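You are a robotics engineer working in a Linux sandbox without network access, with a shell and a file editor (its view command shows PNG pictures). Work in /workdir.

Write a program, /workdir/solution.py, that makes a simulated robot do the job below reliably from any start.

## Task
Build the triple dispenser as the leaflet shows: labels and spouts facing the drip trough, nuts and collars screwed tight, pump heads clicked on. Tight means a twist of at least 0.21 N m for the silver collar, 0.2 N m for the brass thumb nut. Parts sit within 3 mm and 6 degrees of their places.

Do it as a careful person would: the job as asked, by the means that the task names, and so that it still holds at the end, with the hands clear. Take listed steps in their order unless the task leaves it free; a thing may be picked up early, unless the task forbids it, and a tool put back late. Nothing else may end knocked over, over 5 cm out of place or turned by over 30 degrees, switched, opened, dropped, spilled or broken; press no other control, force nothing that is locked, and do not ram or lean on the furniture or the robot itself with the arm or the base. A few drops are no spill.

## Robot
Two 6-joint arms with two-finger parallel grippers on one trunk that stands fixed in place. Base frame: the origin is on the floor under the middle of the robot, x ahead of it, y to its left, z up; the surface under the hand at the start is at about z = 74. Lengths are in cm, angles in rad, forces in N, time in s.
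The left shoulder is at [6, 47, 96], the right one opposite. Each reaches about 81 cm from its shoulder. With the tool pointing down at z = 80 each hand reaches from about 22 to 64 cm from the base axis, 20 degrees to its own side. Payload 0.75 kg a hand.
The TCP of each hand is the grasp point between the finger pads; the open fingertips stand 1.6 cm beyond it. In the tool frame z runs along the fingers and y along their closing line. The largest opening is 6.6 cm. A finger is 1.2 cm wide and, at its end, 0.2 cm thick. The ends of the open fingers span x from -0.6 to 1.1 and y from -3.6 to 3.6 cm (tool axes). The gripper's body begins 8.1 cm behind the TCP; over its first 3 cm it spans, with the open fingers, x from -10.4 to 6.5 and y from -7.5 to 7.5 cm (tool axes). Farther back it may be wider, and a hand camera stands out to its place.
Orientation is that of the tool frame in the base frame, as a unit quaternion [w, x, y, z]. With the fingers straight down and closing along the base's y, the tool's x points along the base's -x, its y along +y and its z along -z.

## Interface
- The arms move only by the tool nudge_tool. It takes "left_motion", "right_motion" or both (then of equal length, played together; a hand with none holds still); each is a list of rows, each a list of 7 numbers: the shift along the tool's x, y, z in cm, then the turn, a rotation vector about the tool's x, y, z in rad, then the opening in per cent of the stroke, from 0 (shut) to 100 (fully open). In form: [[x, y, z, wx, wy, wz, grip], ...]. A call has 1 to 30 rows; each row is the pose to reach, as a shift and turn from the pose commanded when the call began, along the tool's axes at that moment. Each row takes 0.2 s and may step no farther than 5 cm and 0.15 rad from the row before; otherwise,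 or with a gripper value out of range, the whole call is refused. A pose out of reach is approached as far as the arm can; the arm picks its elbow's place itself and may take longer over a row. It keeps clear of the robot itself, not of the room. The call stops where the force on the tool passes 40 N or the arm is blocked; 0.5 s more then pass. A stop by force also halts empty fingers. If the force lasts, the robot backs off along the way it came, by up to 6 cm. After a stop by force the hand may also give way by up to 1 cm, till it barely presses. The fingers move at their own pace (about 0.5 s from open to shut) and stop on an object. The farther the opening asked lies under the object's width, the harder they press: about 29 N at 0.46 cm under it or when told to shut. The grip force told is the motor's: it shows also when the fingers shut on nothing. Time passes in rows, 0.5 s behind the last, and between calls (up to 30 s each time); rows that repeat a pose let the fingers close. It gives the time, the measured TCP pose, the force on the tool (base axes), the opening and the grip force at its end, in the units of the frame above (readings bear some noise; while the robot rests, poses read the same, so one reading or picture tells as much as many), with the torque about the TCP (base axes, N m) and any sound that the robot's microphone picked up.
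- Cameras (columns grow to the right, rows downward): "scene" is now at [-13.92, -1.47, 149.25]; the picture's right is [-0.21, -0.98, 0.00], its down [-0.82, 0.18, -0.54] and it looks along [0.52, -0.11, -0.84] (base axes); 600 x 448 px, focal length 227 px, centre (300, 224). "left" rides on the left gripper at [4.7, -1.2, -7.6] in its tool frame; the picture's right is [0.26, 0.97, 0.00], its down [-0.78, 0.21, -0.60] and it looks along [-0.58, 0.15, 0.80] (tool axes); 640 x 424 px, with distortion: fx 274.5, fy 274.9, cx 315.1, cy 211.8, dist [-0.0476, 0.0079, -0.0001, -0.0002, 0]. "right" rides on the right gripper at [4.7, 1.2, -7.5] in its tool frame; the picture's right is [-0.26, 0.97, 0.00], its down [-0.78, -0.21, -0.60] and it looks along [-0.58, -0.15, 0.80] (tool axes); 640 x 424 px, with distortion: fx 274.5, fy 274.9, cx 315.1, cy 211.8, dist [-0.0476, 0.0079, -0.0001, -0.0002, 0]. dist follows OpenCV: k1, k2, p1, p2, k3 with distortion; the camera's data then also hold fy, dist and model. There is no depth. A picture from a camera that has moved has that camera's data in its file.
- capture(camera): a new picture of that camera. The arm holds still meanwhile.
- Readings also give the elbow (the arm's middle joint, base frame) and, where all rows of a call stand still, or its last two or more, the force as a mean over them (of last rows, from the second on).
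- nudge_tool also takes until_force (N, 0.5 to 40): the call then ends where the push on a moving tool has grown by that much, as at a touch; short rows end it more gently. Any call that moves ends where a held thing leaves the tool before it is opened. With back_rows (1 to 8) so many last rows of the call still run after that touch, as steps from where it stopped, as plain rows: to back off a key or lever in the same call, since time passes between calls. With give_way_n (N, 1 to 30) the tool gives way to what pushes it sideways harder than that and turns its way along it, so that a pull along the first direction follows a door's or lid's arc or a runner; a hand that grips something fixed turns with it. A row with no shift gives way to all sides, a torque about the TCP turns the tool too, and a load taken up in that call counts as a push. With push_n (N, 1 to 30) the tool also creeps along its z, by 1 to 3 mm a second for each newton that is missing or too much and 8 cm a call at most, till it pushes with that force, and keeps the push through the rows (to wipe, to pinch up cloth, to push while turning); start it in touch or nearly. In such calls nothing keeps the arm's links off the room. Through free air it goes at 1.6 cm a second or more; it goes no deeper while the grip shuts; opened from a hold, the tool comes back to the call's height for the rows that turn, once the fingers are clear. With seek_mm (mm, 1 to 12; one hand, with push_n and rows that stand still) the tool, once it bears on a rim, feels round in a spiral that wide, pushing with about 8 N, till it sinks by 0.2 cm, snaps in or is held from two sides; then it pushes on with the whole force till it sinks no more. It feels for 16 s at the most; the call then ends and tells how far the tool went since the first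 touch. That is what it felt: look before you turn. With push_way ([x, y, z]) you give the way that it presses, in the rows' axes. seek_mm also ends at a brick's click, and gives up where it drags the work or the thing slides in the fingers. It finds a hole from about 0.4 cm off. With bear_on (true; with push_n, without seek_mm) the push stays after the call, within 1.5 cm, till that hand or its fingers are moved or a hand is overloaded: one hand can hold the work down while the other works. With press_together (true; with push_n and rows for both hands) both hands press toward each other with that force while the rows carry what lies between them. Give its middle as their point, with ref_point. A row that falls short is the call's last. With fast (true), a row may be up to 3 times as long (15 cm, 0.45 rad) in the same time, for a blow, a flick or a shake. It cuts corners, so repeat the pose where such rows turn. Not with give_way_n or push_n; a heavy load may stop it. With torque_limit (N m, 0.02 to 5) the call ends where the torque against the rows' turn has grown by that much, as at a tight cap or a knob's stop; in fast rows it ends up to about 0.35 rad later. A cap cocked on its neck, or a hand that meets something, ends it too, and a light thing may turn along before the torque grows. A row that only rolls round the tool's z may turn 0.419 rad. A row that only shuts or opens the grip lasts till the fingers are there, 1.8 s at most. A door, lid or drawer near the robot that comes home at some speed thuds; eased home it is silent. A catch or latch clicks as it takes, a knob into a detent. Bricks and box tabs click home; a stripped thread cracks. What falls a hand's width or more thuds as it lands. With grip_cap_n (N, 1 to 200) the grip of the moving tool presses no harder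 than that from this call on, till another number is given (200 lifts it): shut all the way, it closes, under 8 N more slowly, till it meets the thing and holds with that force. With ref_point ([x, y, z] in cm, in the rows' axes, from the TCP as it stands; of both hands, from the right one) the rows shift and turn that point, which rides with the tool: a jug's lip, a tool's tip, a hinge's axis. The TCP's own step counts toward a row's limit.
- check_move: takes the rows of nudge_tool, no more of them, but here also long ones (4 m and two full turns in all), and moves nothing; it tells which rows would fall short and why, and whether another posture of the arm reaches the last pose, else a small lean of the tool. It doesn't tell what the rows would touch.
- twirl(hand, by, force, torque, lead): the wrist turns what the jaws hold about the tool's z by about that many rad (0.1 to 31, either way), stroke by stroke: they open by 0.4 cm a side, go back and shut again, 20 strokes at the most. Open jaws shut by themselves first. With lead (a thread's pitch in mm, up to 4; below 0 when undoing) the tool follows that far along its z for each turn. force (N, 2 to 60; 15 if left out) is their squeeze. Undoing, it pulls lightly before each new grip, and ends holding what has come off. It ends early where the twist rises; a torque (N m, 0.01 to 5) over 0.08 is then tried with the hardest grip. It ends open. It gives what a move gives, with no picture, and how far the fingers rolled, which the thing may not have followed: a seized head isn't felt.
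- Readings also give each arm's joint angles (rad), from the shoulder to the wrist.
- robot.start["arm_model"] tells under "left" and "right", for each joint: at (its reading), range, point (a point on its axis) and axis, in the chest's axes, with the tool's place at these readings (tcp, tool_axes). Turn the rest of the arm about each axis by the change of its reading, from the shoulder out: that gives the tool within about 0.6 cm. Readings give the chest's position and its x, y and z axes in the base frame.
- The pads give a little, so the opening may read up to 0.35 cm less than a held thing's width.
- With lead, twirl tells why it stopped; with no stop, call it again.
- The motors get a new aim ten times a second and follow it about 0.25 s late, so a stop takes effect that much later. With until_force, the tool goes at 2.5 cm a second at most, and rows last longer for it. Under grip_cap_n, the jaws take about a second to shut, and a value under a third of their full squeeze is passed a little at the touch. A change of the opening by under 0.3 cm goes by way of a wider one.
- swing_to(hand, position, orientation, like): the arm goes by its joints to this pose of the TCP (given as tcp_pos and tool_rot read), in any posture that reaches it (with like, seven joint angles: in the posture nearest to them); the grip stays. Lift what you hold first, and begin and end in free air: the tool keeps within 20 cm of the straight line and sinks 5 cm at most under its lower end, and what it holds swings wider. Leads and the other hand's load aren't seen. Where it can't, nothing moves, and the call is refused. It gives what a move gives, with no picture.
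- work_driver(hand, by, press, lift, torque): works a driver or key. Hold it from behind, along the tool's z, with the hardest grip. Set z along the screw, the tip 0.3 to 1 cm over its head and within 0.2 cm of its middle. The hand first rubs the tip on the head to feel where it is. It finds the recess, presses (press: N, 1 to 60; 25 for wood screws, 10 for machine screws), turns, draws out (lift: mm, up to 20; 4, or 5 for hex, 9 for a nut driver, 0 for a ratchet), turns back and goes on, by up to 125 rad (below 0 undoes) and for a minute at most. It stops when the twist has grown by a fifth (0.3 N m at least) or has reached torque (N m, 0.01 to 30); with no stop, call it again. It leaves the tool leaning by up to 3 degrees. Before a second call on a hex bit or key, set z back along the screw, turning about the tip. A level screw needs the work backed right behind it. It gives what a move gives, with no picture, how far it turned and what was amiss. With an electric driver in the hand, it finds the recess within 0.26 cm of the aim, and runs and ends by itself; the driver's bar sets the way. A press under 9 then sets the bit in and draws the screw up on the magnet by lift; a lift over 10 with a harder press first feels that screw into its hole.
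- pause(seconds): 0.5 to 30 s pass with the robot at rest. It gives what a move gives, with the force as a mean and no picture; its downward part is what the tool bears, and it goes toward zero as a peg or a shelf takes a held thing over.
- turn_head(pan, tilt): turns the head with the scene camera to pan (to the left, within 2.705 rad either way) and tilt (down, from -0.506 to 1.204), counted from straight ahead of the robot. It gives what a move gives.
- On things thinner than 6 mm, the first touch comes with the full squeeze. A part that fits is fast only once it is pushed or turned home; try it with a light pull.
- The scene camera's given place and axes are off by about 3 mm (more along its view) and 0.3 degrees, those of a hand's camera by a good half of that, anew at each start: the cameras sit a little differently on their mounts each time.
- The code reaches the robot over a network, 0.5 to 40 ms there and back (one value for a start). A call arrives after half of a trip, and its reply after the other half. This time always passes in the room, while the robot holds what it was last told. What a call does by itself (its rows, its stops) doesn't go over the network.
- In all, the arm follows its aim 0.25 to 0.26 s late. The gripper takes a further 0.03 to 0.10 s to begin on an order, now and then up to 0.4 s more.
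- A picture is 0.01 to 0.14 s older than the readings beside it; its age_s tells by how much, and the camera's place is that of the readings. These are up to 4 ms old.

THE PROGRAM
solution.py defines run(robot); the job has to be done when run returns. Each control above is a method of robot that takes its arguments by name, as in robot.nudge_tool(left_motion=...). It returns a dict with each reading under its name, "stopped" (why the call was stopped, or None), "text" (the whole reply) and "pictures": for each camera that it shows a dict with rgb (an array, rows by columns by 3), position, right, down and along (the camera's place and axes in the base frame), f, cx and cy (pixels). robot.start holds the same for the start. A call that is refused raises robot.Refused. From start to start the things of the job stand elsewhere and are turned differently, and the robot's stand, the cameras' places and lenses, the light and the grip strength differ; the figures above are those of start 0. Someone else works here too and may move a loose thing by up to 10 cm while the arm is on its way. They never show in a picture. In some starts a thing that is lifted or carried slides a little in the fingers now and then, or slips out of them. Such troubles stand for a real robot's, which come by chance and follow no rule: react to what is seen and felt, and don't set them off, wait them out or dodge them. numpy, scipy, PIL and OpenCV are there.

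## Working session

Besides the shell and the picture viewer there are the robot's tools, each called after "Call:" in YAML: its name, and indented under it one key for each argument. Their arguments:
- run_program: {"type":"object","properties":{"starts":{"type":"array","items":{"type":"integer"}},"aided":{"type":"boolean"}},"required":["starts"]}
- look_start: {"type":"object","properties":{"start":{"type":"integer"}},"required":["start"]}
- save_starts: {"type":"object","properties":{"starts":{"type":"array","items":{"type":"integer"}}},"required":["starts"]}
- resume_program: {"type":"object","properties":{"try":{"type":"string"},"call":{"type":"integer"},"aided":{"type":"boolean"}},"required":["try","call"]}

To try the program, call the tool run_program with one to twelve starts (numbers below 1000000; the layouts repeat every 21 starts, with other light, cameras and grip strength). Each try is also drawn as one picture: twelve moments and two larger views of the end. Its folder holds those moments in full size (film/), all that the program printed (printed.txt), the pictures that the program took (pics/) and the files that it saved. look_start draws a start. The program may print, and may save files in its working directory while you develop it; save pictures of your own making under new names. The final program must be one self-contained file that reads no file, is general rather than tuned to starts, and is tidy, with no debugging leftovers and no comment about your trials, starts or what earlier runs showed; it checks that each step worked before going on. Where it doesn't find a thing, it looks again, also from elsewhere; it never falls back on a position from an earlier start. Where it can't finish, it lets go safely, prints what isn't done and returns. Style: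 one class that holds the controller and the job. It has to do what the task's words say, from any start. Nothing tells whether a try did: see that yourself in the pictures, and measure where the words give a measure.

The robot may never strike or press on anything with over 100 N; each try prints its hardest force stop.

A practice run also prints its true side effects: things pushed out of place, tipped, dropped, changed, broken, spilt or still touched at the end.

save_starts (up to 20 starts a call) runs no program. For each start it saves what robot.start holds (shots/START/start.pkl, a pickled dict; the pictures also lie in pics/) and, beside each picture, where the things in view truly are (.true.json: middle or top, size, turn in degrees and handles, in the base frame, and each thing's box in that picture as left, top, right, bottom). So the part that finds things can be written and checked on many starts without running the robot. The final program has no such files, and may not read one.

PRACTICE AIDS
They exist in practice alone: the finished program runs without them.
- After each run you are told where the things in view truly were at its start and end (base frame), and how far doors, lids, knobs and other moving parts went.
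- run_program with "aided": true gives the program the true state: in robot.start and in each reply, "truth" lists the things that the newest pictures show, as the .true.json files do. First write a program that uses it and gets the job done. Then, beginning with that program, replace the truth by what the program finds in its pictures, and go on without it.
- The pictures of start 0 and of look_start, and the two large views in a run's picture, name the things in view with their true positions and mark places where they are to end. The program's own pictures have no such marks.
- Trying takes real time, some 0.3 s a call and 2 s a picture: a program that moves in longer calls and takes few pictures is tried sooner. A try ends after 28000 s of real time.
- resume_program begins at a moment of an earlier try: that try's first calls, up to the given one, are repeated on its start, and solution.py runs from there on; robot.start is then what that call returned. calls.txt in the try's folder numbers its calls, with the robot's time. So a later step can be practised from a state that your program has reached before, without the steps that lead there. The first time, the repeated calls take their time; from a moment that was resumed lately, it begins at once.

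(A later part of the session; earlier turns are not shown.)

```bash
cd /workdir; cat src/d_view.py src/e_kin.py src/f_world.py
```

```text
# ------------------------------------------------------------------ pictures

FAINT = 0.012
BINS = 12


def ramp(value, low, high):
    return np.clip((value - low) / (high - low), 0, 1)


def painted(paint, tint):
    """How well tints (log red/green, log green/blue, log green, each less the table's) fit a paint."""
    red, yellow, light = tint[..., 0], tint[..., 1], tint[..., 2]
    hue = red / np.maximum(yellow, 0.05)
    grey = ramp(yellow, -0.015, -0.045) * ramp(np.abs(red), 0.18, 0.12)
    return {
        "black": lambda: ramp(light, -0.55, -0.9) * ramp(np.abs(red), 0.2, 0.12) * ramp(yellow, 0.25, 0.15),
        "steel": lambda: grey * ramp(light, -1.15, -0.85),
        "white": lambda: grey * ramp(light, -0.9, -0.5),
        "brass": lambda: ramp(yellow, 0.15, 0.35) * ramp(hue, 0.5, 0.38) * ramp(red, 0.0, 0.04),
        "wood": lambda: ramp(yellow, 0.1, 0.25) * ramp(hue, 0.25, 0.36) * ramp(hue, 0.8, 0.62),
        "brown": lambda: ramp(red, 0.12, 0.25) * ramp(hue, 0.5, 0.65),
        "green": lambda: ramp(red, -0.1, -0.2) * ramp(yellow, -0.03, 0.03),
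        "table": lambda: ramp(np.abs(yellow), 0.05, 0.025) * ramp(np.abs(red), 0.05, 0.025) * ramp(light, -0.9, -0.6),
    }[paint]()


class View:
    """A picture with its lens, its pose, its colour gradients and the readings it was taken at."""

    def __init__(self, picture, camera="scene", reading=None):
        self.camera, self.reading = camera, reading
        self.rgb = picture["rgb"]
        self.size = self.rgb.shape[1::-1]
        self.focal = np.array([picture["f"], picture.get("fy", picture["f"])])
        self.centre = np.array([picture["cx"], picture["cy"]])
        self.dist = np.array(picture.get("dist", np.zeros(5)), float)
        u, _, vt = np.linalg.svd(np.c_[picture["right"], picture["down"], picture["along"]])
        self.T = self.given = pose(picture["position"], u @ vt)
        self.smooth = cv2.GaussianBlur(self.rgb.astype(np.float32), (0, 0), 0.7)
        self.gx = cv2.Sobel(self.smooth, cv2.CV_32F, 1, 0, ksize=3, scale=1 / 8)
        self.gy = cv2.Sobel(self.smooth, cv2.CV_32F, 0, 1, ksize=3, scale=1 / 8)
        self.level = cv2.GaussianBlur(mean_of(self.smooth), (0, 0), 1.5) + 25
        self.free = np.zeros(self.rgb.shape[:2], np.uint8)
        self.free[3:-3, 3:-3] = 1

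    @cached_property
    def tint(self):
        """Each pixel's colour against that of the table."""
        log = np.log(self.smooth + 4)
        tint = np.dstack([log[..., 0] - log[..., 1], log[..., 1] - log[..., 2], log[..., 1]])
        coarse = np.argwhere(self.free[::8, ::8])[:, ::-1] * 8
        spot = self.on_level(coarse, TABLE)
        on_table = (spot[:, 0] > 24) & (spot[:, 0] < 70) & (np.abs(spot[:, 1]) < 56) & (self.rays(coarse)[:, 2] < 0)
        samples = self.sample(tint, coarse[on_table] if on_table.sum() > 30 else coarse)
        cream = samples[(np.abs(samples[:, 0] - 0.04) < 0.1) & (samples[:, 1] > 0.03) & (samples[:, 1] < 0.26)]
        cream = cream if len(cream) > 10 else samples
        return tint - np.median(cream[cream[:, 2] >= np.median(cream[:, 2]) - 0.1], 0)

    @cached_property
    def ridges(self):
        """Edge contrast from 0 to 255 at each pixel, for each direction of the edge's normal."""
        xx, xy, yy = (mean_of(a * b) / self.level ** 2 for a, b in
                      ((self.gx, self.gx), (self.gx, self.gy), (self.gy, self.gy)))
        across = [cv2.sqrt(np.abs(xx * float(np.cos(a) ** 2) + xy * float(np.sin(2 * a)) + yy * float(np.sin(a) ** 2)))
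                  for a in np.arange(BINS) * np.pi / BINS]
        strength = [np.maximum(across[k] - 1.2 * across[k - BINS // 2], 0) for k in range(BINS)]
        return np.array([(255 * s / (s + 2 * FAINT)).astype(np.uint8) * self.free for s in strength])

    def pixels(self, local):
        """Pixels of points given in the camera's frame."""
        flat = local[:, :2] / np.maximum(local[:, 2:], 0.3)
        r2 = np.minimum(flat[:, :1] ** 2 + flat[:, 1:] ** 2, 4.0)
        return self.centre + self.focal * flat * (1 + self.dist[0] * r2 + self.dist[1] * r2 * r2)

    def project(self, points):
        return self.pixels(apply(inv(self.T), np.atleast_2d(points)))

    def rays(self, pixels):
        """Directions through pixels, in the base frame."""
        bent = (np.atleast_2d(pixels) - self.centre) / self.focal
        flat = bent
        for _ in range(5):
            r2 = (flat ** 2).sum(1, keepdims=True)
            flat = bent / (1 + self.dist[0] * r2 + self.dist[1] * r2 * r2)
        return np.c_[flat, np.ones(len(flat))] @ self.T[:3, :3].T

    def on_level(self, pixels, z):
        rays = self.rays(pixels)
        return self.T[:3, 3] + rays * ((z - self.T[2, 3]) / rays[:, 2:])

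    def shows(self, pixels):
        col, row = np.round(pixels).astype(int).T
        inside = (col >= 0) & (col < self.size[0]) & (row >= 0) & (row < self.size[1])
        return inside & (self.free[np.clip(row, 0, self.size[1] - 1), np.clip(col, 0, self.size[0] - 1)] > 0)

    def cover(self, image, points, value, rim=0):
        """Paints the hull of the points into an image of the picture's size."""
        local = apply(inv(self.T), points)
        if (local[:, 2] > 0.3).sum() > 2:
            hull = cv2.convexHull(np.clip(self.pixels(local), -3000, 3000).round().astype(np.int32))
            cv2.fillConvexPoly(image, hull, value)
            if rim:
                cv2.polylines(image, [hull], True, value, 2 * rim)

    @staticmethod
    def sample(image, pixels):
        grid = np.ascontiguousarray(pixels, np.float32).reshape(len(pixels), -1, 2)
        out = cv2.remap(image, grid, None, cv2.INTER_LINEAR, borderMode=cv2.BORDER_CONSTANT)
        return out.reshape(pixels.shape[:-1] + image.shape[2:])

    def nearest_edges(self, pixels, normals, reach):
        """For each pixel the offset of the likeliest edge along its normal, and how clear it is (0 to 1)."""
        offsets = np.arange(-np.ceil(reach) - 1, np.ceil(reach) + 1.1, 0.5 if reach < 4 else 1.0)
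        line = pixels[:, None] + offsets[:, None] * normals[:, None]
        side = np.c_[-normals[:, 1], normals[:, 0]][:, None] * 1.2
        gx, gy = (sum(self.sample(image, line + k * side) for k in (-1, 0, 1)) / 3 for image in (self.gx, self.gy))
        nx, ny = normals.T.astype(np.float32)[:, :, None, None]
        across, along = np.sqrt(mean_of((gx * nx + gy * ny) ** 2)), np.sqrt(mean_of((gy * nx - gx * ny) ** 2))
        left, mid, right = across[:, :-2], across[:, 1:-1], across[:, 2:]
        peak = (mid >= left) & (mid > right) & (self.sample(self.free, line[:, 1:-1]) > 0)
        strength = np.maximum(mid - 1.2 * along[:, 1:-1], 0) / (self.sample(self.level, line[:, 1:-1]) + 1)
        clear = strength ** 2 / (strength ** 2 + FAINT ** 2)
        merit = peak * clear * strength ** 0.25 * np.exp(-0.5 * (offsets[1:-1] / (0.6 * reach)) ** 2)
        best = merit.argmax(1)
        rows = np.arange(len(pixels))
        a, b, c = left[rows, best], mid[rows, best], right[rows, best]
        fine = 0.5 * (a - c) / np.minimum(a - 2 * b + c, -1e-6) * (offsets[1] - offsets[0])
        return offsets[1:-1][best] + np.clip(fine, -1, 1), (peak * clear)[rows, best]


def mean_of(colours):
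    return (colours[..., 0] + colours[..., 1] + colours[..., 2]) / 3


def outline(view, shape, T, blockers=()):
    """The edge points of a shape at pose T that the view shows: points, pixels, normals, weights."""
    eye = view.T[:3, 3]
    local_eye = apply(inv(T), eye)
    local, tangents, weights = shape.edges(local_eye)
    points = apply(T, local)
    seen = apply(inv(view.T), points)
    pixels = view.pixels(seen)
    ahead = view.pixels(seen + 0.02 * tangents @ (view.T[:3, :3].T @ T[:3, :3]).T) - pixels
    length = np.hypot(*ahead.T)
    keep = np.flatnonzero((seen[:, 2] > 1) & view.shows(pixels) & (length > 1e-4))
    if len(shape.solids) and len(keep):
        keep = keep[~shape.hides(local_eye, local[keep])]
    for other, at in blockers:
        if len(keep):
            back = inv(at)
            keep = keep[~other.hides(apply(back, eye), apply(back, points[keep]), -0.05)]
    normals = np.c_[-ahead[keep, 1], ahead[keep, 0]] / length[keep, None]
    slant = np.minimum(1, length[keep] * seen[keep, 2] / (0.02 * view.focal[0]) * 1.5)
    return points[keep], pixels[keep], normals, weights[keep] * slant


def pull(view, points, normals, pivot):
    """How far edge points move along their normals for a step of their body about a pivot."""
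    seen = apply(inv(view.T), points)
    scale = normals * view.focal / seen[:, 2:]
    force = np.c_[scale, -(scale * seen[:, :2]).sum(1) / seen[:, 2]] @ view.T[:3, :3].T
    return np.c_[force, np.cross(points - pivot, force)]


def match(view, edges, steps, pivot):
    """Tries every sum of one multiple of each (step, count) on an outline.

    Gives the edge contrast at the best of them, and that step about the pivot.
    """
    points, pixels, normals, weights = edges
    if weights.sum() < 4:
        return 0.0, np.zeros(6)
    some = np.searchsorted(np.cumsum(weights), (np.arange(96) + 0.5) / 96 * weights.sum())
    points, pixels, normals = points[some], pixels[some], normals[some]
    tries = np.stack(np.meshgrid(*(np.arange(-n, n + 1) for _, n in steps)), -1).reshape(-1, len(steps))
    moves = np.array([view.project(points + s[:3] + np.cross(s[3:], points - pivot)) - pixels for s, _ in steps], np.float32)
    col, row = (np.clip(tries.astype(np.float32) @ moves[..., k] + (pixels[:, k] + 0.5).astype(np.float32),
                        0, view.size[k] - 1).astype(np.int32) for k in (0, 1))
    bins = np.round(np.arctan2(normals[:, 1], normals[:, 0]) / np.pi * BINS).astype(np.int32) % BINS
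    spots = row * view.size[0] + col
    contrast = view.ridges.ravel()[spots + bins * view.free.size].sum(1) / 255
    score = contrast / np.maximum(view.free.ravel()[spots].sum(1), 0.75 * len(some))
    best = (score * (1 - 0.04 * ((tries / [max(n, 1) for _, n in steps]) ** 2).sum(1))).argmax()
    return float(score[best]), tries[best] @ np.array([s for s, _ in steps])


def slide(view, kind, T, span, twist, blockers=()):
    """Score, pose and edge weight of a thing that may have moved by span and turned by twist on its level."""
    cell = max(1.3 * norm(T[:3, 3] - view.T[:3, 3]) / view.focal[0], span / 18)
    size = np.abs(kind.shape.corners[..., :2]).max() if kind.alike or T[2, 2] < 0.9 else 0
    turns = min(int(np.ceil(twist * size / cell)), 5)
    axes = np.eye(6)
    steps = [(axes[0] * cell, int(np.ceil(span / cell))), (axes[1] * cell, int(np.ceil(span / cell))),
             (axes[5] * twist / max(turns, 1), turns)]
    edges = outline(view, kind.shape, T, blockers)
    score, step = match(view, edges, steps, T[:3, 3])
    return score, stepped(T, step), edges[3].sum()


# ------------------------------------------------------------------ arm geometry

UPPER, FORE, HAND, CRANK = 30.59, 30.0, 19.97, 0.196
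SHOULDER = {"left": np.array([6.0, 47.0, 96.0]), "right": np.array([6.0, -47.0, 96.0])}


def joints_of(hand, readings):
    """The six joint angles, with the left arm's counted like the right arm's."""
    q = np.delete(np.asarray(readings, float), 2)
    return q * (-1, 1, 1, -1, 1, -1) if hand == "left" else q


def tool_at(hand, q):
    base, fore = turn((0, 0, q[0])), turn((0, q[1] + q[2], 0))
    rot = base @ fore @ turn((0, 0, q[3])) @ turn((0, q[4], 0)) @ turn((0, 0, q[5]))
    wrist = base @ (UPPER * turn((0, q[1] + CRANK, 0))[:, 2] + FORE * fore[:, 2])
    return pose(SHOULDER[hand] + wrist + HAND * rot[:, 2], rot)


def wrist_of(T):
    return T[:3, 3] - HAND * T[:3, 2]


def within_reach(hand, T):
    """T, drawn toward the shoulder as far as needed."""
    span = wrist_of(T) - SHOULDER[hand]
    return shifted(T, span * min(60.35 / norm(span) - 1, 0))


def joints_for(hand, T):
    """Joint angles that put the tool at T, elbow up; None where it is out of reach."""
    wrist = wrist_of(T) - SHOULDER[hand]
    span = norm(wrist)
    if not 12 < span < UPPER + FORE:
        return None
    bend = np.arccos((span ** 2 - UPPER ** 2 - FORE ** 2) / (2 * UPPER * FORE))
    upper = np.arccos(wrist[2] / span) - np.arctan2(FORE * np.sin(bend), UPPER + FORE * np.cos(bend))
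    base = np.arctan2(wrist[1], wrist[0])
    rest = (turn((0, 0, base)) @ turn((0, upper + bend, 0))).T @ T[:3, :3]
    return np.array([base, upper - CRANK, bend + CRANK, np.arctan2(rest[1, 2], rest[0, 2]),
                     np.arccos(np.clip(rest[2, 2], -1, 1)), np.arctan2(rest[2, 1], -rest[2, 0])])


LOWEST = np.array([-2.95, -1.7, 0.3, -2.0, 0.2, -2.95])
HIGHEST = np.array([2.95, 1.2, 3.0, 2.0, 2.15, 2.95])


def posture(hand, T):
    """Joint angles for T that keep clear of the joints' ends and of a straight wrist, else None."""
    q = joints_for(hand, T)
    return q if q is not None and (q > LOWEST).all() and (q < HIGHEST).all() else None


def jacobian(hand, q, point=None):
    """The step of the tool, about a point on it, for each joint's turn."""
    base = turn((0, 0, q[0]))
    fore = base @ turn((0, q[1] + q[2], 0))
    tool = tool_at(hand, q)
    elbow = SHOULDER[hand] + UPPER * (base @ turn((0, q[1] + CRANK, 0)))[:, 2]
    wrist = elbow + FORE * fore[:, 2]
    axes = np.array([UP, base[:, 1], base[:, 1], fore[:, 2], fore @ turn((0, 0, q[3]))[:, 1], tool[:3, 2]])
    pivots = np.array([SHOULDER[hand], SHOULDER[hand], elbow, wrist, wrist, wrist])
    return np.vstack([np.cross(axes, (tool[:3, 3] if point is None else point) - pivots).T, axes.T])


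def lag_of(q):
    """How far each command has to lead its joint: the steady part, and the part due to friction."""
    upper, fore, tool = np.sin([q[1] + CRANK, q[1] + q[2], q[1] + q[2] + q[4]])
    steady = np.array([0, 33 - 17 * upper - 45 * fore - 3 * tool, 21 - 28 * fore, 0, -2, 0])
    friction = np.array([3.5, max(6, 8 * upper + 11 * fore + 2 * tool - 2), 10, 5, 5, 6])
    return steady / 1000, friction / 1000


# ------------------------------------------------------------------ the gripper's shape

def finger_hulls(width):
    """Blade and knuckle of both fingers as hulls of points, in the tool's frame."""
    blade = [(x, y, 1.58 - d) for d in (0, 4.5) for x in (-0.17 - 0.357 * d, 0.8 + 0.205 * d)
             for y in (0.098 * d, 0.24 + 0.424 * d)]
    side = [(1.8 + 0.97 * np.cos(a), -4.52 + 0.97 * np.sin(a)) for a in np.arange(12) * np.pi / 6]
    knuckle = [(x, y, z) for x, z in side + [(-1.78, -2.9), (-2.5, -5.5), (1.42, -7.2)] for y in (0.58, 2.75)]
    return [(np.array(hull) + (0, width / 2, 0)) * (1, sign, 1) for hull in (blade, knuckle) for sign in (1, -1)]


def finger_edges(width):
    shape = Shape()
    for sign in (1, -1):
        y = width / 2
        shape.line((-0.237, sign * (y + 0.02), 1.375), (-1.237, sign * (y + 0.294), -1.425), pitch=0.2)
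        shape.line((0.843, sign * (y + 0.324), 1.375), (1.253, sign * (y + 1.172), -0.625), pitch=0.15)
        shape.line((0, sign * y, 1.575), (0.65, sign * y, 1.575), pitch=0.08)
    return shape
< truncated lines 295-338 >
...fitted, self.grip = False, None


def carry(rot, origin, pivot):
    """Takes a step along the axes rot about origin to the base's axes and another pivot."""
    out = np.zeros((6, 6))
    out[:3, :3] = out[3:, 3:] = rot
    out[:3, 3:] = np.cross(rot.T, pivot - origin).T
    return out


class World:
    """A Kalman filter over the parts' poses, the cameras' mounts and the errors of the arms' readings."""

    def __init__(self):
        self.parts, self.readings, self.table, self.steps = [], {}, None, {}
        self.mean, self.cov = np.zeros(0), np.zeros((0, 0))
        self.error = {hand: self.new_slot(np.r_[JOINT_ERROR, OTHER_ERROR, DRIFT]) for hand in HANDS}
        for hand, slot in self.error.items():
            shift = jacobian(hand, joints_for(hand, pose((42, 0.45 * SHOULDER[hand][1], 90), DOWN)))[:3]
            joints = slice(slot.start, slot.start + 6)
            self.cov[joints, joints] = np.linalg.inv(np.diag(JOINT_ERROR ** -2) + shift.T @ shift / 0.5 ** 2)
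        self.mount = {hand: self.new_slot([0.15] * 3 + [0.003] * 3) for hand in HANDS}
        self.mount["scene"] = self.new_slot([0.3, 0.3, 0.5] + [0.005] * 3)

    def new_slot(self, spread):
        start = len(self.mean)
        self.mean = np.r_[self.mean, np.zeros(len(spread))]
        self.cov = np.pad(self.cov, (0, len(spread)))
        self.cov[start:, start:] = np.diag(np.square(spread))
        return slice(start, len(self.mean))

    def add(self, kind, T, parent=None, spread=STANDING):
        part = Part(kind, self.new_slot(np.zeros(6)))
        self.parts.append(part)
        self.put(part, T, parent, spread)
        return part

    def from_edge(self, spots):
        """How far spots (x, y) lie inside the table's edge."""
        middle = self.table.mean(0)
        halves = (self.table[1:3] - self.table[:2]) / 2
        return np.minimum(*(norm(half) - np.abs((spots - middle) @ half) / norm(half) for half in halves))

    def named(self, name):
        return [part for part in self.parts if part.name == name]

    def family(self, part):
        """The part and all that rides on it."""
        return [part] + [kin for child in self.parts if child.parent is part for kin in self.family(child)]

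    def put(self, part, T, parent=None, spread=STANDING):
        """Forgets where a part was; it is now at the base pose T, riding on parent."""
        part.parent, part.local = parent, inv(self.frame(parent)) @ T
        self.mean[part.slot] = 0
        self.cov[part.slot, :] = self.cov[:, part.slot] = 0
        self.loosen(part, spread)

    def loosen(self, part, spread, about=None):
        """Allows for a move of the part along and about the axes of a pose (else the base's axes at the part)."""
        here, rot = self.place(part)[:3, 3], self.frame(part.parent)[:3, :3]
        about = pose(here) if about is None else about
        mix = carry(rot.T, 0 * here, 0 * here) @ carry(about[:3, :3], about[:3, 3], here) * spread
        self.cov[part.slot, part.slot] += mix @ mix.T

    def note(self, hand, reading):
        """Takes an arm's new reading; the part of its error that is bound to the posture fades."""
        if hand in self.readings:
            moved = gap(self.readings[hand].pose, reading.pose)
            kept = np.exp(-norm(moved[:3]) / 30 - norm(moved[3:]) / 1.5)
            drift = slice(self.error[hand].stop - 6, self.error[hand].stop)
            self.mean[drift] *= kept
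            self.cov[drift, :] *= kept
            self.cov[:, drift] *= kept
            self.cov[drift, drift] += np.diag((1 - kept ** 2) * DRIFT ** 2)
        self.readings[hand] = reading

    @staticmethod
    def error_basis(hand, T):
        """The tool's step for each error of the arm other than its joints' offsets."""
        away = T[:3, 3] - (42, 0.45 * SHOULDER[hand][1], 85)
        return np.hstack([np.eye(6), np.kron(np.eye(6), away), np.eye(6)])

    def misread(self, hand, T, joints):
        """The step from a pose as read, at these joints, to the true one."""
        error = self.mean[self.error[hand]]
        key = hand, T.tobytes(), error.tobytes()
        if key not in self.steps:
            if len(self.steps) > 200:
                self.steps.clear()
            self.steps[key] = gap(tool_at(hand, joints), tool_at(hand, joints + error[:6])) + self.error_basis(hand, T) @ error[6:]
        return self.steps[key]

    def tool(self, hand):
        """The tool's true pose."""
        now = self.readings[hand]
        return stepped(now.pose, self.misread(hand, now.pose, now.joints))

    def as_read(self, hand, T):
        """What the arm will read when the tool truly is at T."""
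        error = self.mean[self.error[hand]]
        joints = joints_for(hand, within_reach(hand, stepped(T, -self.error_basis(hand, T) @ error[6:])))
        return tool_at(hand, joints - error[:6])

    def frame(self, parent):
        if parent is None:
            return np.eye(4)
        return self.tool(parent) if parent in HANDS else self.place(parent)

    def place(self, part):
        """The part's pose in the base frame."""
        return self.frame(part.parent) @ stepped(part.local, self.mean[part.slot])

    def sway(self, body, pivot):
        """The step of a part or tool about a pivot for each change of the filter's state."""
        out = np.zeros((6, len(self.mean)))
        while isinstance(body, Part):
            out[:, body.slot] = carry(self.frame(body.parent)[:3, :3], self.place(body)[:3, 3], pivot)
            body = body.parent
        if body is not None:
            now = self.readings[body]
            slopes = np.hstack([jacobian(body, now.joints), self.error_basis(body, now.pose)])
            out[:, self.error[body]] = carry(np.eye(3), now.pose[:3, 3], pivot) @ slopes
        return out

    def aim(self, view):
        """Gives the view its true pose; returns the camera's step for each change of the state."""
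        slot = self.mount[view.camera]
        if view.camera == "scene":
            view.T, rot, out = stepped(view.given, self.mean[slot]), np.eye(3), self.sway(None, None)
        else:
            if self.readings[view.camera] is not view.reading:
                self.note(view.camera, view.reading)
            tool = self.tool(view.camera)
            view.T, rot = tool @ stepped(inv(view.reading.pose) @ view.given, self.mean[slot]), tool[:3, :3]
            out = self.sway(view.camera, view.T[:3, 3])
        out[:, slot] = carry(rot, np.zeros(3), np.zeros(3))
        return out

    def view(self, picture, camera):
        """The picture as a view, with the arms masked."""
        view = View(picture, camera, self.readings.get(camera))
        self.aim(view)
        for hand in HANDS:
            now = self.readings[hand]
            if hand == camera:
                for hull in finger_hulls(now.width):
                    view.cover(view.free, apply(self.tool(hand), hull), 0, 3)
            else:
                for hull in arm_hulls(hand, now):
                    view.cover(view.free, hull, 0)
        return view

    def blockers(self, view, part=None, T=None, shape=None):
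        """The other parts that may hide some of a part, or of a shape at T."""
        def cone(shape, T):
            corners = apply(T, shape.corners.reshape(-1, 3)) - view.T[:3, 3]
            rays = corners / np.linalg.norm(corners, axis=1, keepdims=True)
            middle = rays.mean(0) / norm(rays.mean(0))
            return middle, np.arccos(np.clip((rays @ middle).min(), -1, 1))

        way, width = cone(shape or part.shape, self.place(part) if T is None else T)
        others = [(other.shape, self.place(other)) for other in self.parts if other is not part]
        cones = [cone(*other) for other in others]
        return [other for other, (axis, half) in zip(others, cones) if way @ axis > np.cos(min(width + half, 3))]

    def learn_mount(self, picture, hand):
        """Finds how the camera sits on the gripper from the edges of the open fingers."""
        view = View(picture, hand, self.readings[hand])
        given, step = inv(view.reading.pose) @ view.given, np.zeros(6)
        prior = np.diag(np.r_[[0.15] * 3, [0.003] * 3] ** -2)
        for reach in (14, 10, 7, 4, 3, 2):
            view.T = stepped(given, step)
            points, pixels, normals, weights = outline(view, finger_edges(view.reading.width), np.eye(4))
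            offsets, clear = view.nearest_edges(pixels, normals, reach)
            sides = np.array([view.sample(view.level, pixels + (offsets + k)[:, None] * normals) for k in (-3, 3)])
            weights = 0.3 * clear * (sides.max(0) > 1.4 * sides.min(0)) / (1 + (offsets / (0.5 * reach)) ** 2) ** 2
            slope = -pull(view, points, normals, view.T[:3, 3])
            known = slope.T @ (slope * weights[:, None]) + prior
            step = step + np.linalg.solve(known, slope.T @ (weights * offsets) - prior @ step)
        slot = self.mount[hand]
        self.mean[slot], self.cov[slot, slot] = step, np.linalg.inv(known)

    def register(self, view, parts, span=0.05):
        """Hints for parts that all seem shifted because the camera is turned by up to span."""
        self.aim(view)
        eye, step = view.T[:3, 3], np.zeros(6)
        for cell, count in ((0.007, int(span / 0.007)), (0.0035, 3)):
            edges = {part: outline(view, part.shape, stepped(self.place(part), step, eye)) for part in parts}
            parts = [part for part in parts if edges[part][3].sum() > 5]
            if not parts:
                return []
            turns = [(np.r_[0, 0, 0, axis * cell * gain], count // fewer)
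                     for axis, gain, fewer in zip(view.T[:3, :3].T, (1, 1, 2), (1, 1, 3))]
            score, more = match(view, [np.concatenate(e) for e in zip(*(edges[part] for part in parts))], turns, eye)
            step = step + more
        return [(part, stepped(self.place(part), step, eye)) for part in parts] if score > 0.3 else []

    def observe(self, view, parts, hints=()):
        """Fits the edges of the parts to the view; hints are (part, pose at which it seems to be).

        Gives for each part in view the share of its edges that were found and their weight.
        """
        camera = self.aim(view)
        start = self.mean.copy()
        if hints:
            terms = []
            for part, seems in hints:
                T = self.place(part)
                points, _, normals, weights = outline(view, part.shape, seems)
                slope = pull(view, points, normals, view.T[:3, 3])
                offsets = slope @ carry(np.eye(3), T[:3, 3], view.T[:3, 3]) @ gap(T, seems)
                terms.append((self.sway(part, view.T[:3, 3]) - camera, slope, offsets, weights * 20 / (weights.sum() + 20)))
            self.weigh(terms, start)
        edges, found, terms = {}, {}, []
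        for turn_no, limit in enumerate((6, 4, 3, 2, 1.6)):
            camera, eye, terms = self.aim(view), view.T[:3, 3], []
            for part in parts:
                T = self.place(part)
                if turn_no in (0, 2):
                    points, _, normals, weights = outline(view, part.shape, T)
                    if weights.sum() >= 3:
                        points, _, normals, weights = outline(view, part.shape, T, self.blockers(view, part))
                    some = slice(None, None, 1 + len(points) // 250)
                    edges[part] = apply(inv(T), points[some]), normals[some], weights[some] * some.step
                local, normals, weights = edges[part]
                if weights.sum() < 3:
                    continue
                points = apply(T, local)
                slope, sway = pull(view, points, normals, eye), self.sway(part, eye) - camera
                scale = view.focal[0] / norm(points.mean(0) - eye)
                doubt = np.sqrt(np.median(((slope @ (sway @ self.cov @ sway.T)) * slope).sum(1)))
                reach = float(np.clip(2.5 * doubt, 1.6, limit * max(1, scale / 16)))
                offsets, clear = view.nearest_edges(view.project(points), normals, reach)
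                good = weights * clear / (1 + (offsets / (0.55 * reach)) ** 2) ** 2
                found[part] = good.sum() / weights.sum(), weights.sum()
                if found[part][0] > (0.1 if turn_no < 3 else 0.25):
                    noise = 0.35 ** 2 + (0.015 * scale) ** 2
                    terms.append((sway, slope, offsets, good / noise * 25 / (good.sum() + 25)))
            gain = self.weigh(terms, start)
        if terms:
            self.cov = self.cov - gain
            self.cov = (self.cov + self.cov.T) / 2
        for part in self.parts:
            part.local = stepped(part.local, self.mean[part.slot])
            self.mean[part.slot] = 0
        self.aim(view)
        return found

    def read_labels(self, view):
        """Gathers for each side of each bottle how much it looks like the label, against the plain band under it."""
        self.aim(view)
        across, up = (axis.ravel() for axis in np.meshgrid(np.linspace(-1.3, 1.3, 5), (1.0, 1.7, 3.6, 4.4, 5.2, 6.0, 6.8)))
        for part in self.parts:
            if part.name not in BOTTLES:
                continue
            for side, T in enumerate(spins(self.place(part), 4)):
                points = apply(T, np.c_[across, np.full(across.size, -2.62), up])
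                way = view.T[:3, 3] - points.mean(0)
                facing = -T[:3, 1] @ way / norm(way)
                shown = view.shows(view.project(points)) & (apply(inv(view.T), points)[:, 2] > 2)
                if facing < 0.2 or not shown.any():
                    continue
                for shape, at in self.blockers(view, part):
                    shown &= ~shape.hides(apply(inv(at), view.T[:3, 3]), apply(inv(at), points), -0.2)
                blue = view.sample(view.tint, view.project(points)) @ (0, -1, 1)
                patch, band = blue[shown & (up > 2)], blue[shown & (up < 2)]
                if len(patch) > 7 and len(band) > 2:
                    lighter = np.median(patch) - np.median(band)
                    label = -0.15 - lighter if part.kind.paint == "white" else lighter - 0.42
                    part.faces[side] += np.clip(label / 0.25, -1, 1) * min(facing * shown.mean() * view.focal[0] / norm(way) / 2, 1)

    def weigh(self, terms, start):
        """One step of the filter from the state start; gives what it would take off the covariance."""
        if not terms:
            self.mean = start.copy()
            return None
        sway = np.vstack([term[0] for term in terms])
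        known = block_diag(*(slope.T @ (slope * weights[:, None]) for _, slope, _, weights in terms))
        push = np.concatenate([slope.T @ (weights * offsets) for _, slope, offsets, weights in terms])
        spread = self.cov @ sway.T
        gain = np.linalg.solve((np.eye(len(known)) + known @ sway @ spread).T, spread.T).T
        self.mean = start + gain @ (push + known @ sway @ (self.mean - start))
        return gain @ known @ spread.T
```

```bash
cd /workdir; sed -n 1,62p src/f_world.py; cat src/g_find.py src/h_plan.py
```

```text
# ------------------------------------------------------------------ the gripper's shape

def finger_hulls(width):
    """Blade and knuckle of both fingers as hulls of points, in the tool's frame."""
    blade = [(x, y, 1.58 - d) for d in (0, 4.5) for x in (-0.17 - 0.357 * d, 0.8 + 0.205 * d)
             for y in (0.098 * d, 0.24 + 0.424 * d)]
    side = [(1.8 + 0.97 * np.cos(a), -4.52 + 0.97 * np.sin(a)) for a in np.arange(12) * np.pi / 6]
    knuckle = [(x, y, z) for x, z in side + [(-1.78, -2.9), (-2.5, -5.5), (1.42, -7.2)] for y in (0.58, 2.75)]
    return [(np.array(hull) + (0, width / 2, 0)) * (1, sign, 1) for hull in (blade, knuckle) for sign in (1, -1)]


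def finger_edges(width):
    shape = Shape()
    for sign in (1, -1):
        y = width / 2
        shape.line((-0.237, sign * (y + 0.02), 1.375), (-1.237, sign * (y + 0.294), -1.425), pitch=0.2)
        shape.line((0.843, sign * (y + 0.324), 1.375), (1.253, sign * (y + 1.172), -0.625), pitch=0.15)
        shape.line((0, sign * y, 1.575), (0.65, sign * y, 1.575), pitch=0.08)
    return shape


def arm_hulls(hand, reading):
    """Rough hulls of an arm's gripper, forearm and upper arm."""
    tool, q = reading.pose, reading.joints
    cube = np.array([(x, y, z) for x in (-1, 1) for y in (-1, 1) for z in (-1, 1)], float)
    wrist = apply(tool, (0, 0, -HAND))
    elbow = SHOULDER[hand] + UPPER * (turn((0, 0, q[0])) @ turn((0, q[1] + CRANK, 0)))[:, 2]
    boxes = [((0, 0, -9), (3, 8.5, 2.5)), ((-2.3, 0, -11), (9.5, 3.2, 4)), ((0, 0, -17), (4.5, 4.5, 6))]
    return ([apply(tool, hull * (1.1, 1.1, 1) + (0, 0, 0.4)) for hull in finger_hulls(reading.width)]
            + [apply(tool, np.array(middle) + cube * half) for middle, half in boxes]
            + [np.vstack([a + 5 * cube, b + 5 * cube]) for a, b in ((wrist, elbow), (elbow, SHOULDER[hand]))])


class Reading:
    """What one arm's motors tell."""

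    def __init__(self, hand, reply):
        w, x, y, z = reply[hand + "_tool_rot"]
        self.pose = pose(reply[hand + "_tcp_pos"], Rotation.from_quat([x, y, z, w]).as_matrix())
        coarse, fine = joints_of(hand, reply[hand + "_joint angles"]), joints_for(hand, self.pose)
        self.joints = fine if fine is not None and np.abs(fine - coarse).max() < 0.1 else coarse
        self.width = reply[hand + "_grip_width"]
        self.force = np.array(reply[hand + "_ft_force"], float)


# ------------------------------------------------------------------ where things are

HANDS = ("left", "right")
JOINT_ERROR = np.array([0.03, 0.025, 0.03, 0.05, 0.04, 0.045])
OTHER_ERROR = np.r_[[0.2] * 3, [0.005] * 3, [0.005] * 9, [0.00012] * 9]
DRIFT = np.r_[[0.07] * 3, [0.003] * 3]
STANDING = (0.5, 0.5, 0.01, 0.001, 0.001, 0.05)
SEATED = (0.08, 0.08, 0.03, 0.004, 0.004, 0.015)


class Part:
    """A thing, at a pose on its parent: the table (None), another part, or a hand's name."""

    def __init__(self, kind, slot):
        self.kind, self.name, self.shape, self.slot = kind, kind.name, kind.shape, slot


# ------------------------------------------------------------------ finding things

CELL = 0.35
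SURE = {"conditioner": 0.08, "head": 0.26, "nut": 0.25, "trough": 0.25, "bar": 0.27, "grid": 0.2, "collar": 0.19}
WHOLE_TABLE = (16, 84, -66, 66)


def table_outline(view):
    """The corners of the table top, from a view of all of it."""
    image = (painted("table", view.tint) > 0.5).astype(np.uint8) * view.free
    count, labels = cv2.connectedComponents(cv2.morphologyEx(image, cv2.MORPH_OPEN, np.ones((3, 3))))
    top = labels == 1 + np.bincount(labels.ravel(), minlength=count + 1)[1:].argmax()
    spots = view.on_level(np.argwhere(top)[::3, ::-1], TABLE)[:, :2]
    return cv2.boxPoints(cv2.minAreaRect(spots.astype(np.float32)))


def stencil(kind, rest, level):
    """The cut through a resting shape at a level, less a band around it, on the search grid."""
    half = int((np.linalg.norm(apply(rest, kind.shape.corners)[..., :2], axis=-1).max() + 1.5) / CELL)
    x, y = np.meshgrid(*[np.arange(-half, half + 1) * CELL] * 2, indexing="ij")
    inside = kind.shape.distance(apply(inv(rest), np.c_[x.ravel(), y.ravel(), np.full(x.size, level)])).reshape(x.shape) < 0.03
    away = ndimage.distance_transform_edt(~inside) * CELL
    band = (away > 0.4) & (away < 1.3)
    return (inside / max(inside.sum(), 1) - band / band.sum()).astype(np.float32)


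class Search:
    """Looks for kinds of things in several views at once, leaving out what is known."""

    def __init__(self, world, views, area=WHOLE_TABLE, without=()):
        self.world, self.views = world, views
        self.x, self.y = np.meshgrid(np.arange(area[0], area[1], CELL), np.arange(area[2], area[3], CELL), indexing="ij")
        self.roofs = [np.zeros(view.free.shape, np.float32) for view in views]
        self.known = []
        self.inside = world.from_edge(np.stack([self.x, self.y], -1))
        for part in world.parts:
            if part not in without:
                self.leave_out(part.shape, world.place(part))

    def leave_out(self, shape, T):
        self.known.append((shape, T))
        for view, roof in zip(self.views, self.roofs):
            own = np.zeros_like(roof)
            for corners in sorted(apply(T, shape.corners), key=lambda c: c[:, 2].max()):
                view.cover(own, corners, float(corners[:, 2].max()), 1)
            np.maximum(roof, own, out=roof)

    def paint_map(self, paint, level):
        """How much of a paint the views show at each cell of a level over the table."""
        size = self.x.shape[::-1]
        few = [cv2.resize(axis, (size[0] // 8 + 2, size[1] // 8 + 2), interpolation=cv2.INTER_LINEAR) for axis in (self.x, self.y)]
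        cells = np.c_[few[0].ravel(), few[1].ravel(), np.full(few[0].size, TABLE + level)]
        total, weight = np.zeros(self.x.shape, np.float32), np.float32(0.05)
        for view, roof in zip(self.views, self.roofs):
            local = apply(inv(view.T), cells)
            sharp = np.minimum(view.focal[0] / np.maximum(local[:, 2], 1) / 8, 1.5) * (local[:, 2] > 2)
            pixels, sharp = (cv2.resize(values.astype(np.float32).reshape(few[0].shape + (-1,)), size)
                             for values in (view.pixels(local), sharp))
            clear = sharp * view.sample(view.free, pixels) * (view.sample(roof, pixels) < TABLE + level - 0.6)
            total, weight = total + clear * painted(paint, view.sample(view.tint, pixels)), weight + clear
        return (total / weight * (self.inside > 0.5)).astype(np.float32)

    def candidates(self, kind, rest, levels, count):
        """The likeliest poses by colour alone, and the step between the turns that were tried."""
        maps = [self.paint_map(kind.paint, level) for level in levels]
        stencils = [stencil(kind, rest, level) for level in levels]
        first, last = kind.turns if rest[2, 2] > 0.9 else (0, 2 * np.pi)
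        step = np.clip(3.5 / (len(stencils[0]) * CELL), 0.1, 0.26)
        best, yaws = np.full(self.x.shape, -1, np.float32), np.zeros(self.x.shape)
        for yaw in np.arange(first, last + 0.01, step):
            score = 0
            for image, cut in zip(maps, stencils):
                spin = cv2.getRotationMatrix2D((len(cut) // 2,) * 2, np.degrees(yaw), 1)
                score = score + cv2.filter2D(image, -1, cv2.warpAffine(cut, spin, cut.shape), borderType=cv2.BORDER_CONSTANT)
            yaws[score > best] = yaw
            best = np.maximum(best, score)
        best = best / len(levels) * (self.inside > 1.2)
        peaks = np.argwhere((best == ndimage.maximum_filter(best, 9)) & (best > 0.08))
        peaks = sorted(map(tuple, peaks), key=lambda p: -best[p])[:count]
        return [(best[p], standing(self.x[p], self.y[p], yaws[p]) @ rest) for p in peaks], step

    def confirm(self, kind, T, twist):
        """The edge contrast that the best views show for a thing near T, and where they show it."""
        seen = [outline(view, kind.shape, T)[3].sum() * view.focal[0] / norm(T[:3, 3] - view.T[:3, 3]) for view in self.views]
        scores, steps, weights = [], [], []
        for k in np.argsort(seen)[::-1][:4]:
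            view = self.views[k]
            if seen[k] > 0.2 * max(seen):
                score, at, weight = slide(view, kind, T, 1.0, twist, self.known)
                scores.append(score)
                steps.append(gap(T, at))
                weights.append(weight * view.focal[0] / norm(T[:3, 3] - view.T[:3, 3]) + 1e-6)
        if not scores:
            return 0.0, T
        return np.average(scores, weights=weights), stepped(T, np.average(steps, 0, weights * (np.array(scores) + 0.01) ** 4))

    def find(self, kind, count=1, rest=None, levels=None):
        """Likely (score, pose) of a kind, best first; a score over 1 is that of a thing that is there."""
        rest = np.eye(4) if rest is None else rest
        candidates, step = self.candidates(kind, rest, levels or kind.levels, count + 3)
        scored = []
        for colour, T in candidates:
            if colour < 0.35 * candidates[min(count, len(candidates)) - 1][0]:
                continue
            ways = [stepped(T, np.r_[0, 0, 0, 0, 0, np.radians(yaw)]) for yaw in kind.doubts]
            edge, T = max((self.confirm(kind, way, step) for way in ways), key=lambda c: c[0])
            scored.append((np.sqrt(colour) * edge ** 2 / SURE.get(kind.name, 0.17), T))
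        chosen = []
        for entry in sorted(scored, key=lambda c: -c[0]):
            if all(norm(gap(entry[1], other[1])[:3]) > 2.0 for other in chosen):
                chosen.append(entry)
        return chosen


# ------------------------------------------------------------------ planning

REACH, HOVER = 60.1, 3.5


@lru_cache(64)
def gripper_balls(width):
    """The gripper as balls (x, y, z, radius) in the tool's frame."""
    finger = [(1.8, y, -4.5, 1.1) for y in (1.3, 2.1)]
    for d in (0.14, 0.7, 1.4, 2.2, 3.1, 4.2, 5.5, 7.0):
        r = 0.12 + 0.163 * d
        finger += [(x, 0.098 * d + r, TIP - d, r) for x in np.linspace(r - 0.17 - 0.357 * d, 0.8 + 0.205 * d - r, 3)]
    finger = np.array(finger) + (0, width / 2, 0, 0)
    rail = [(x, y, -8.8, 1.5) for x in (-0.8, 0.8) for y in np.linspace(-6.4, 6.4, 7)]
    camera = [(5.3, y, z, 1.35) for y in (-2.3, 0, 2.3) for z in (-8.4, -11)]
    housing = [(x, y, -10.9, 1.6) for x in (-9.4, -6.5, -3.5) for y in (-1.2, 1.2)] + [(-8.5, 0, -12.5, 2.6)]
    wrist = [(0, 0, z, 4) for z in (-13, -17, -21)]
    return np.vstack([finger, finger * (1, -1, 1, 1), rail, camera, housing, wrist])


class Room:
    """What stands in the way of one arm."""

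    def __init__(self, world, hand, without=(), extra=()):
        self.hand = hand
        self.things = [(part.shape, inv(world.place(part))) for part in world.parts
                       if part not in without and part.parent not in HANDS]
        self.things += [(shape, inv(T)) for shape, T in extra]

    def distance(self, points, radii=0.0, table=True, enough=3.0):
        """How far the balls are from the nearest thing, up to enough."""
        radii = np.broadcast_to(radii, len(points))
        out = np.minimum(points[:, 2] - radii - TABLE if table else np.full(len(points), enough), enough)
        for shape, back in self.things:
            local = apply(back, points)
            near = np.flatnonzero(np.maximum(shape.box[0] - local, local - shape.box[1]).max(1) < radii + enough)
            if len(near):
                out[near] = np.minimum(out[near], shape.distance(local[near]) - radii[near])
        return out

    def clearance(self, tools, width, load=None, table=True):
        """For each tool pose the room around the fingertips or the load, and around the rest of the arm."""
        balls = gripper_balls(width)
        if load is not None:
            balls = np.vstack([balls, np.c_[load, np.zeros(len(load))]])
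        is_tip = np.r_[(balls[:, 2] > -1.0) | (balls[:, 3] == 0), [False] * 4]
        points = []
        for T in tools:
            q = joints_for(self.hand, T)
            fore = turn((0, 0, q[0])) @ turn((0, q[1] + q[2], 0))[:, 2]
            points += [apply(T, balls[:, :3]), wrist_of(T) - np.outer((5, 10, 15, 20), fore)]
        radii = np.tile(np.r_[balls[:, 3], [4] * 4], len(tools))
        room = self.distance(np.vstack(points), radii, table).reshape(len(tools), -1)
        return room[:, is_tip].min(1), room[:, ~is_tip].min(1)


def strain(hand, T, limit=REACH):
    """How awkward a tool pose is for the arm; infinite where it is not reached."""
    q = posture(hand, T)
    span = norm(wrist_of(T) - SHOULDER[hand])
    if q is None or span > limit:
        return np.inf
    return 0.12 * max(span - 57.5, 0) ** 2 + 2 * max(0.6 - q[4], 0) + 0.5 * max(abs(q[5]) - 2.2, 0) + 0.1 * np.abs(q[[3, 5]]).sum()


def routes(hand, start, goal):
    """Ways from one tool pose to another, the lowest first: up, across and down."""
    relative = Rotation.from_matrix(goal[:3, :3] @ start[:3, :3].T).as_quat()
    twist = wrap(2 * np.arctan2(relative[2], relative[3]))
    rest = turn_of(turn((0, 0, -twist)) @ goal[:3, :3] @ start[:3, :3].T)
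    begin, end = wrist_of(start), wrist_of(goal)

    def raised(wrist, level):
        out = np.r_[wrist[:2], max(wrist[2], level)] - SHOULDER[hand]
        out[:2] *= min(1, np.sqrt(max(norm(wrist - SHOULDER[hand]), 59) ** 2 - out[2] ** 2) / norm(out[:2]))
        return out + SHOULDER[hand]

    for level in (0, *np.arange(min(begin[2], end[2]) + 3, 138, 3.0)):
        for spin in (twist, twist - np.sign(twist + 1e-9) * 2 * np.pi):
            keys = np.array([begin, raised(begin, level), raised(end, level), end])
            lengths = np.linalg.norm(np.diff(keys, axis=0), axis=1) + 1e-6
            lengths[1] = max(lengths[1], 25 * (abs(spin) + norm(rest)))
            marks = np.r_[0, np.cumsum(lengths)]
            tools, last = [], None
            for at in np.linspace(0, marks[-1], 2 + int(marks[-1] / 1.6)):
                share = np.clip((at - marks[1]) / lengths[1], 0, 1)
                rot = turn((0, 0, share * spin)) @ turn(share * rest) @ start[:3, :3]
                T = pose(np.array([np.interp(at, marks, keys[:, k]) for k in range(3)]) + HAND * rot[:, 2], rot)
                q = joints_for(hand, T)
                if q is None or q[4] < 0.12 or abs(q[5]) > 3.02 or (last is not None and np.abs(q - last).max() > 0.6):
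                    break
                tools.append(T)
                last = q
            else:
                yield tools
                break


def pitch_cost(pitch):
    return (pitch / 25) ** 2 + abs(pitch) / 40


def reach_cost(hand, points):
    """For each point the least cost of pitching the tool so that it gets there."""
    pitch = np.arange(0, 57, 7)[:, None]
    off = points - SHOULDER[hand]
    span = np.hypot(np.hypot(*off[:, :2].T) - HAND * np.sin(np.radians(pitch)), off[:, 2] + HAND * np.cos(np.radians(pitch)))
    return np.where(span > REACH, np.inf, pitch_cost(pitch) + 0.12 * np.maximum(span - 57.5, 0) ** 2).min(0)


class Hold:
    """One hand's grasp of a part: the grip, and the tool's pose in the part's frame."""

    def __init__(self, hand, grip, tool, pitch, lean):
        self.hand, self.grip, self.tool, self.wrist, self.pitch = hand, grip, tool, wrist_of(tool), abs(pitch)
        self.cost = grip.cost + pitch_cost(pitch) + 8 * abs(lean)


@cache
def holds_of(kind):
    return [Hold(hand, grip, grip.tool(way, np.radians(pitch), lean), pitch, lean) for grip in kind.grips
            for way in grip.ways for lean in grip.leans for hand in HANDS for pitch in range(-56, 57, 7)]


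class Seat:
    """A part's place on another part, and the heights over it at which it may catch on its way down."""

    def __init__(self, parent, spot, catches, screwed=False):
        self.parent, self.local, self.catches, self.screwed = parent, pose(spot), catches, screwed


class Station:
    """Where a part is picked up or set down: poses of which any will do, and the straight rise over them."""

    def __init__(self, world, part, poses, rise=HOVER, picking=False):
        self.part, self.poses, self.rise, self.picking = part, np.array(poses), rise, picking
        self.rooms = {hand: Room(world, hand, world.family(part)) for hand in HANDS}
        self.known = {}

    def bounds(self, hold):
        """For each pose a lower bound of the hold's cost, from the reach alone."""
        wrists = self.poses[:, :3, :3] @ hold.wrist + self.poses[:, :3, 3] - SHOULDER[hold.hand]
        span = np.maximum(np.linalg.norm(wrists, axis=1), np.linalg.norm(wrists + self.rise * UP, axis=1))
        return np.where(span > REACH, np.inf, 0.12 * np.maximum(span - 57.5, 0) ** 2)

    def best(self, hold):
        """The hold's least cost here, and the pose that has it."""
        if hold not in self.known:
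            tools = self.poses @ hold.tool
            strains = [strain(hold.hand, T) if bound < np.inf else bound for T, bound in zip(tools, self.bounds(hold))]
            self.known[hold] = cheapest(zip(strains, self.poses), lambda T: self.cost(hold, T))
        return self.known[hold]

    def cost(self, hold, T):
        tools = [shifted(T @ hold.tool, UP * up) for up in np.linspace(0, self.rise, 3)]
        cost = max(strain(hold.hand, tool) for tool in tools)
        if cost == np.inf or abs(joints_for(hold.hand, tools[0])[5] - joints_for(hold.hand, tools[2])[5]) > 1:
            return np.inf
        opening = hold.grip.opening if self.picking else hold.grip.loose
        balls = gripper_balls(opening)
        low = apply(tools[0], balls[:, :3])[:, 2] - balls[:, 3] - TABLE
        is_body = balls[:, 2] < -1.0
        own = self.part.shape.distance(apply(hold.tool, balls[is_body, :3])) - balls[is_body, 3]
        if low.min() < min(hold.grip.floor, 0) - 0.2 or low[is_body].min() < 0.3 or own.min() < -0.05:
            return np.inf
        tips, body = (room.min() for room in self.rooms[hold.hand].clearance(tools, opening, table=False))
        if tips < -0.02 or body < 0.3:
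            return np.inf
        return cost + 0.5 * max(1.5 - min(body, low[is_body].min()), 0) ** 2 + 2 * max(0.25 - tips, 0)


def cheapest(options, cost):
    """The least cost and its option; options are (lower bound of the cost, option)."""
    best, chosen = np.inf, None
    for bound, option in sorted(options, key=lambda o: o[0]):
        if bound >= best - 0.05:
            break
        value = cost(option)
        if value < best:
            best, chosen = value, option
    return best, chosen


def best_hold(holds, stations, limit=np.inf):
    """The least cost of a hold that serves at all the stations, and that hold."""
    def cost(hold):
        total = hold.cost
        for station in stations:
            total += station.best(hold)[0] if total < np.inf else 0
        return total

    bounds = [hold.cost + sum(station.bounds(hold).min() for station in stations) for hold in holds]
    return cheapest([option for option in zip(bounds, holds) if option[0] < limit], cost)


def free_spots(world, part, keep_out=()):
    """Poses on the table at which a part could be put by, and how much room each leaves around it."""
    x, y = np.meshgrid(np.arange(10.0, 85), np.arange(-75.0, 76), indexing="ij")
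    room = Room(world, None, world.family(part), keep_out)
    free = room.distance(np.c_[x.ravel(), y.ravel(), np.full(x.size, TABLE + 1)], table=False, enough=9).reshape(x.shape)
    free = np.minimum(free, world.from_edge(np.stack([x, y], -1)) + 0.5)
    spots = np.mgrid[25:65:2.5, -58:59:2.5].reshape(2, -1).T
    corners = part.shape.corners.reshape(-1, 3)
    if part.kind.alike == 2:
        yaws, margin = np.arange(8) * np.pi / 8, corners[:, 1].max()
        spine = np.outer(np.linspace(-1, 1, 13), (corners[:, 0].max() - margin / 2, 0, 0))
    else:
        yaws, margin, spine = [0.0], np.hypot(*corners[:, :2].T).max(), np.zeros((1, 3))
    out = []
    for yaw in yaws:
        cells = spots[:, None] + apply(standing(0, 0, yaw), spine)[:, :2] - (x[0, 0], y[0, 0])
        around = ndimage.map_coordinates(free, cells.transpose(2, 0, 1), order=1).min(1) - margin
        out += [(standing(*spot, yaw), left) for spot, left in zip(spots, around) if left > 1.5]
    return out
```

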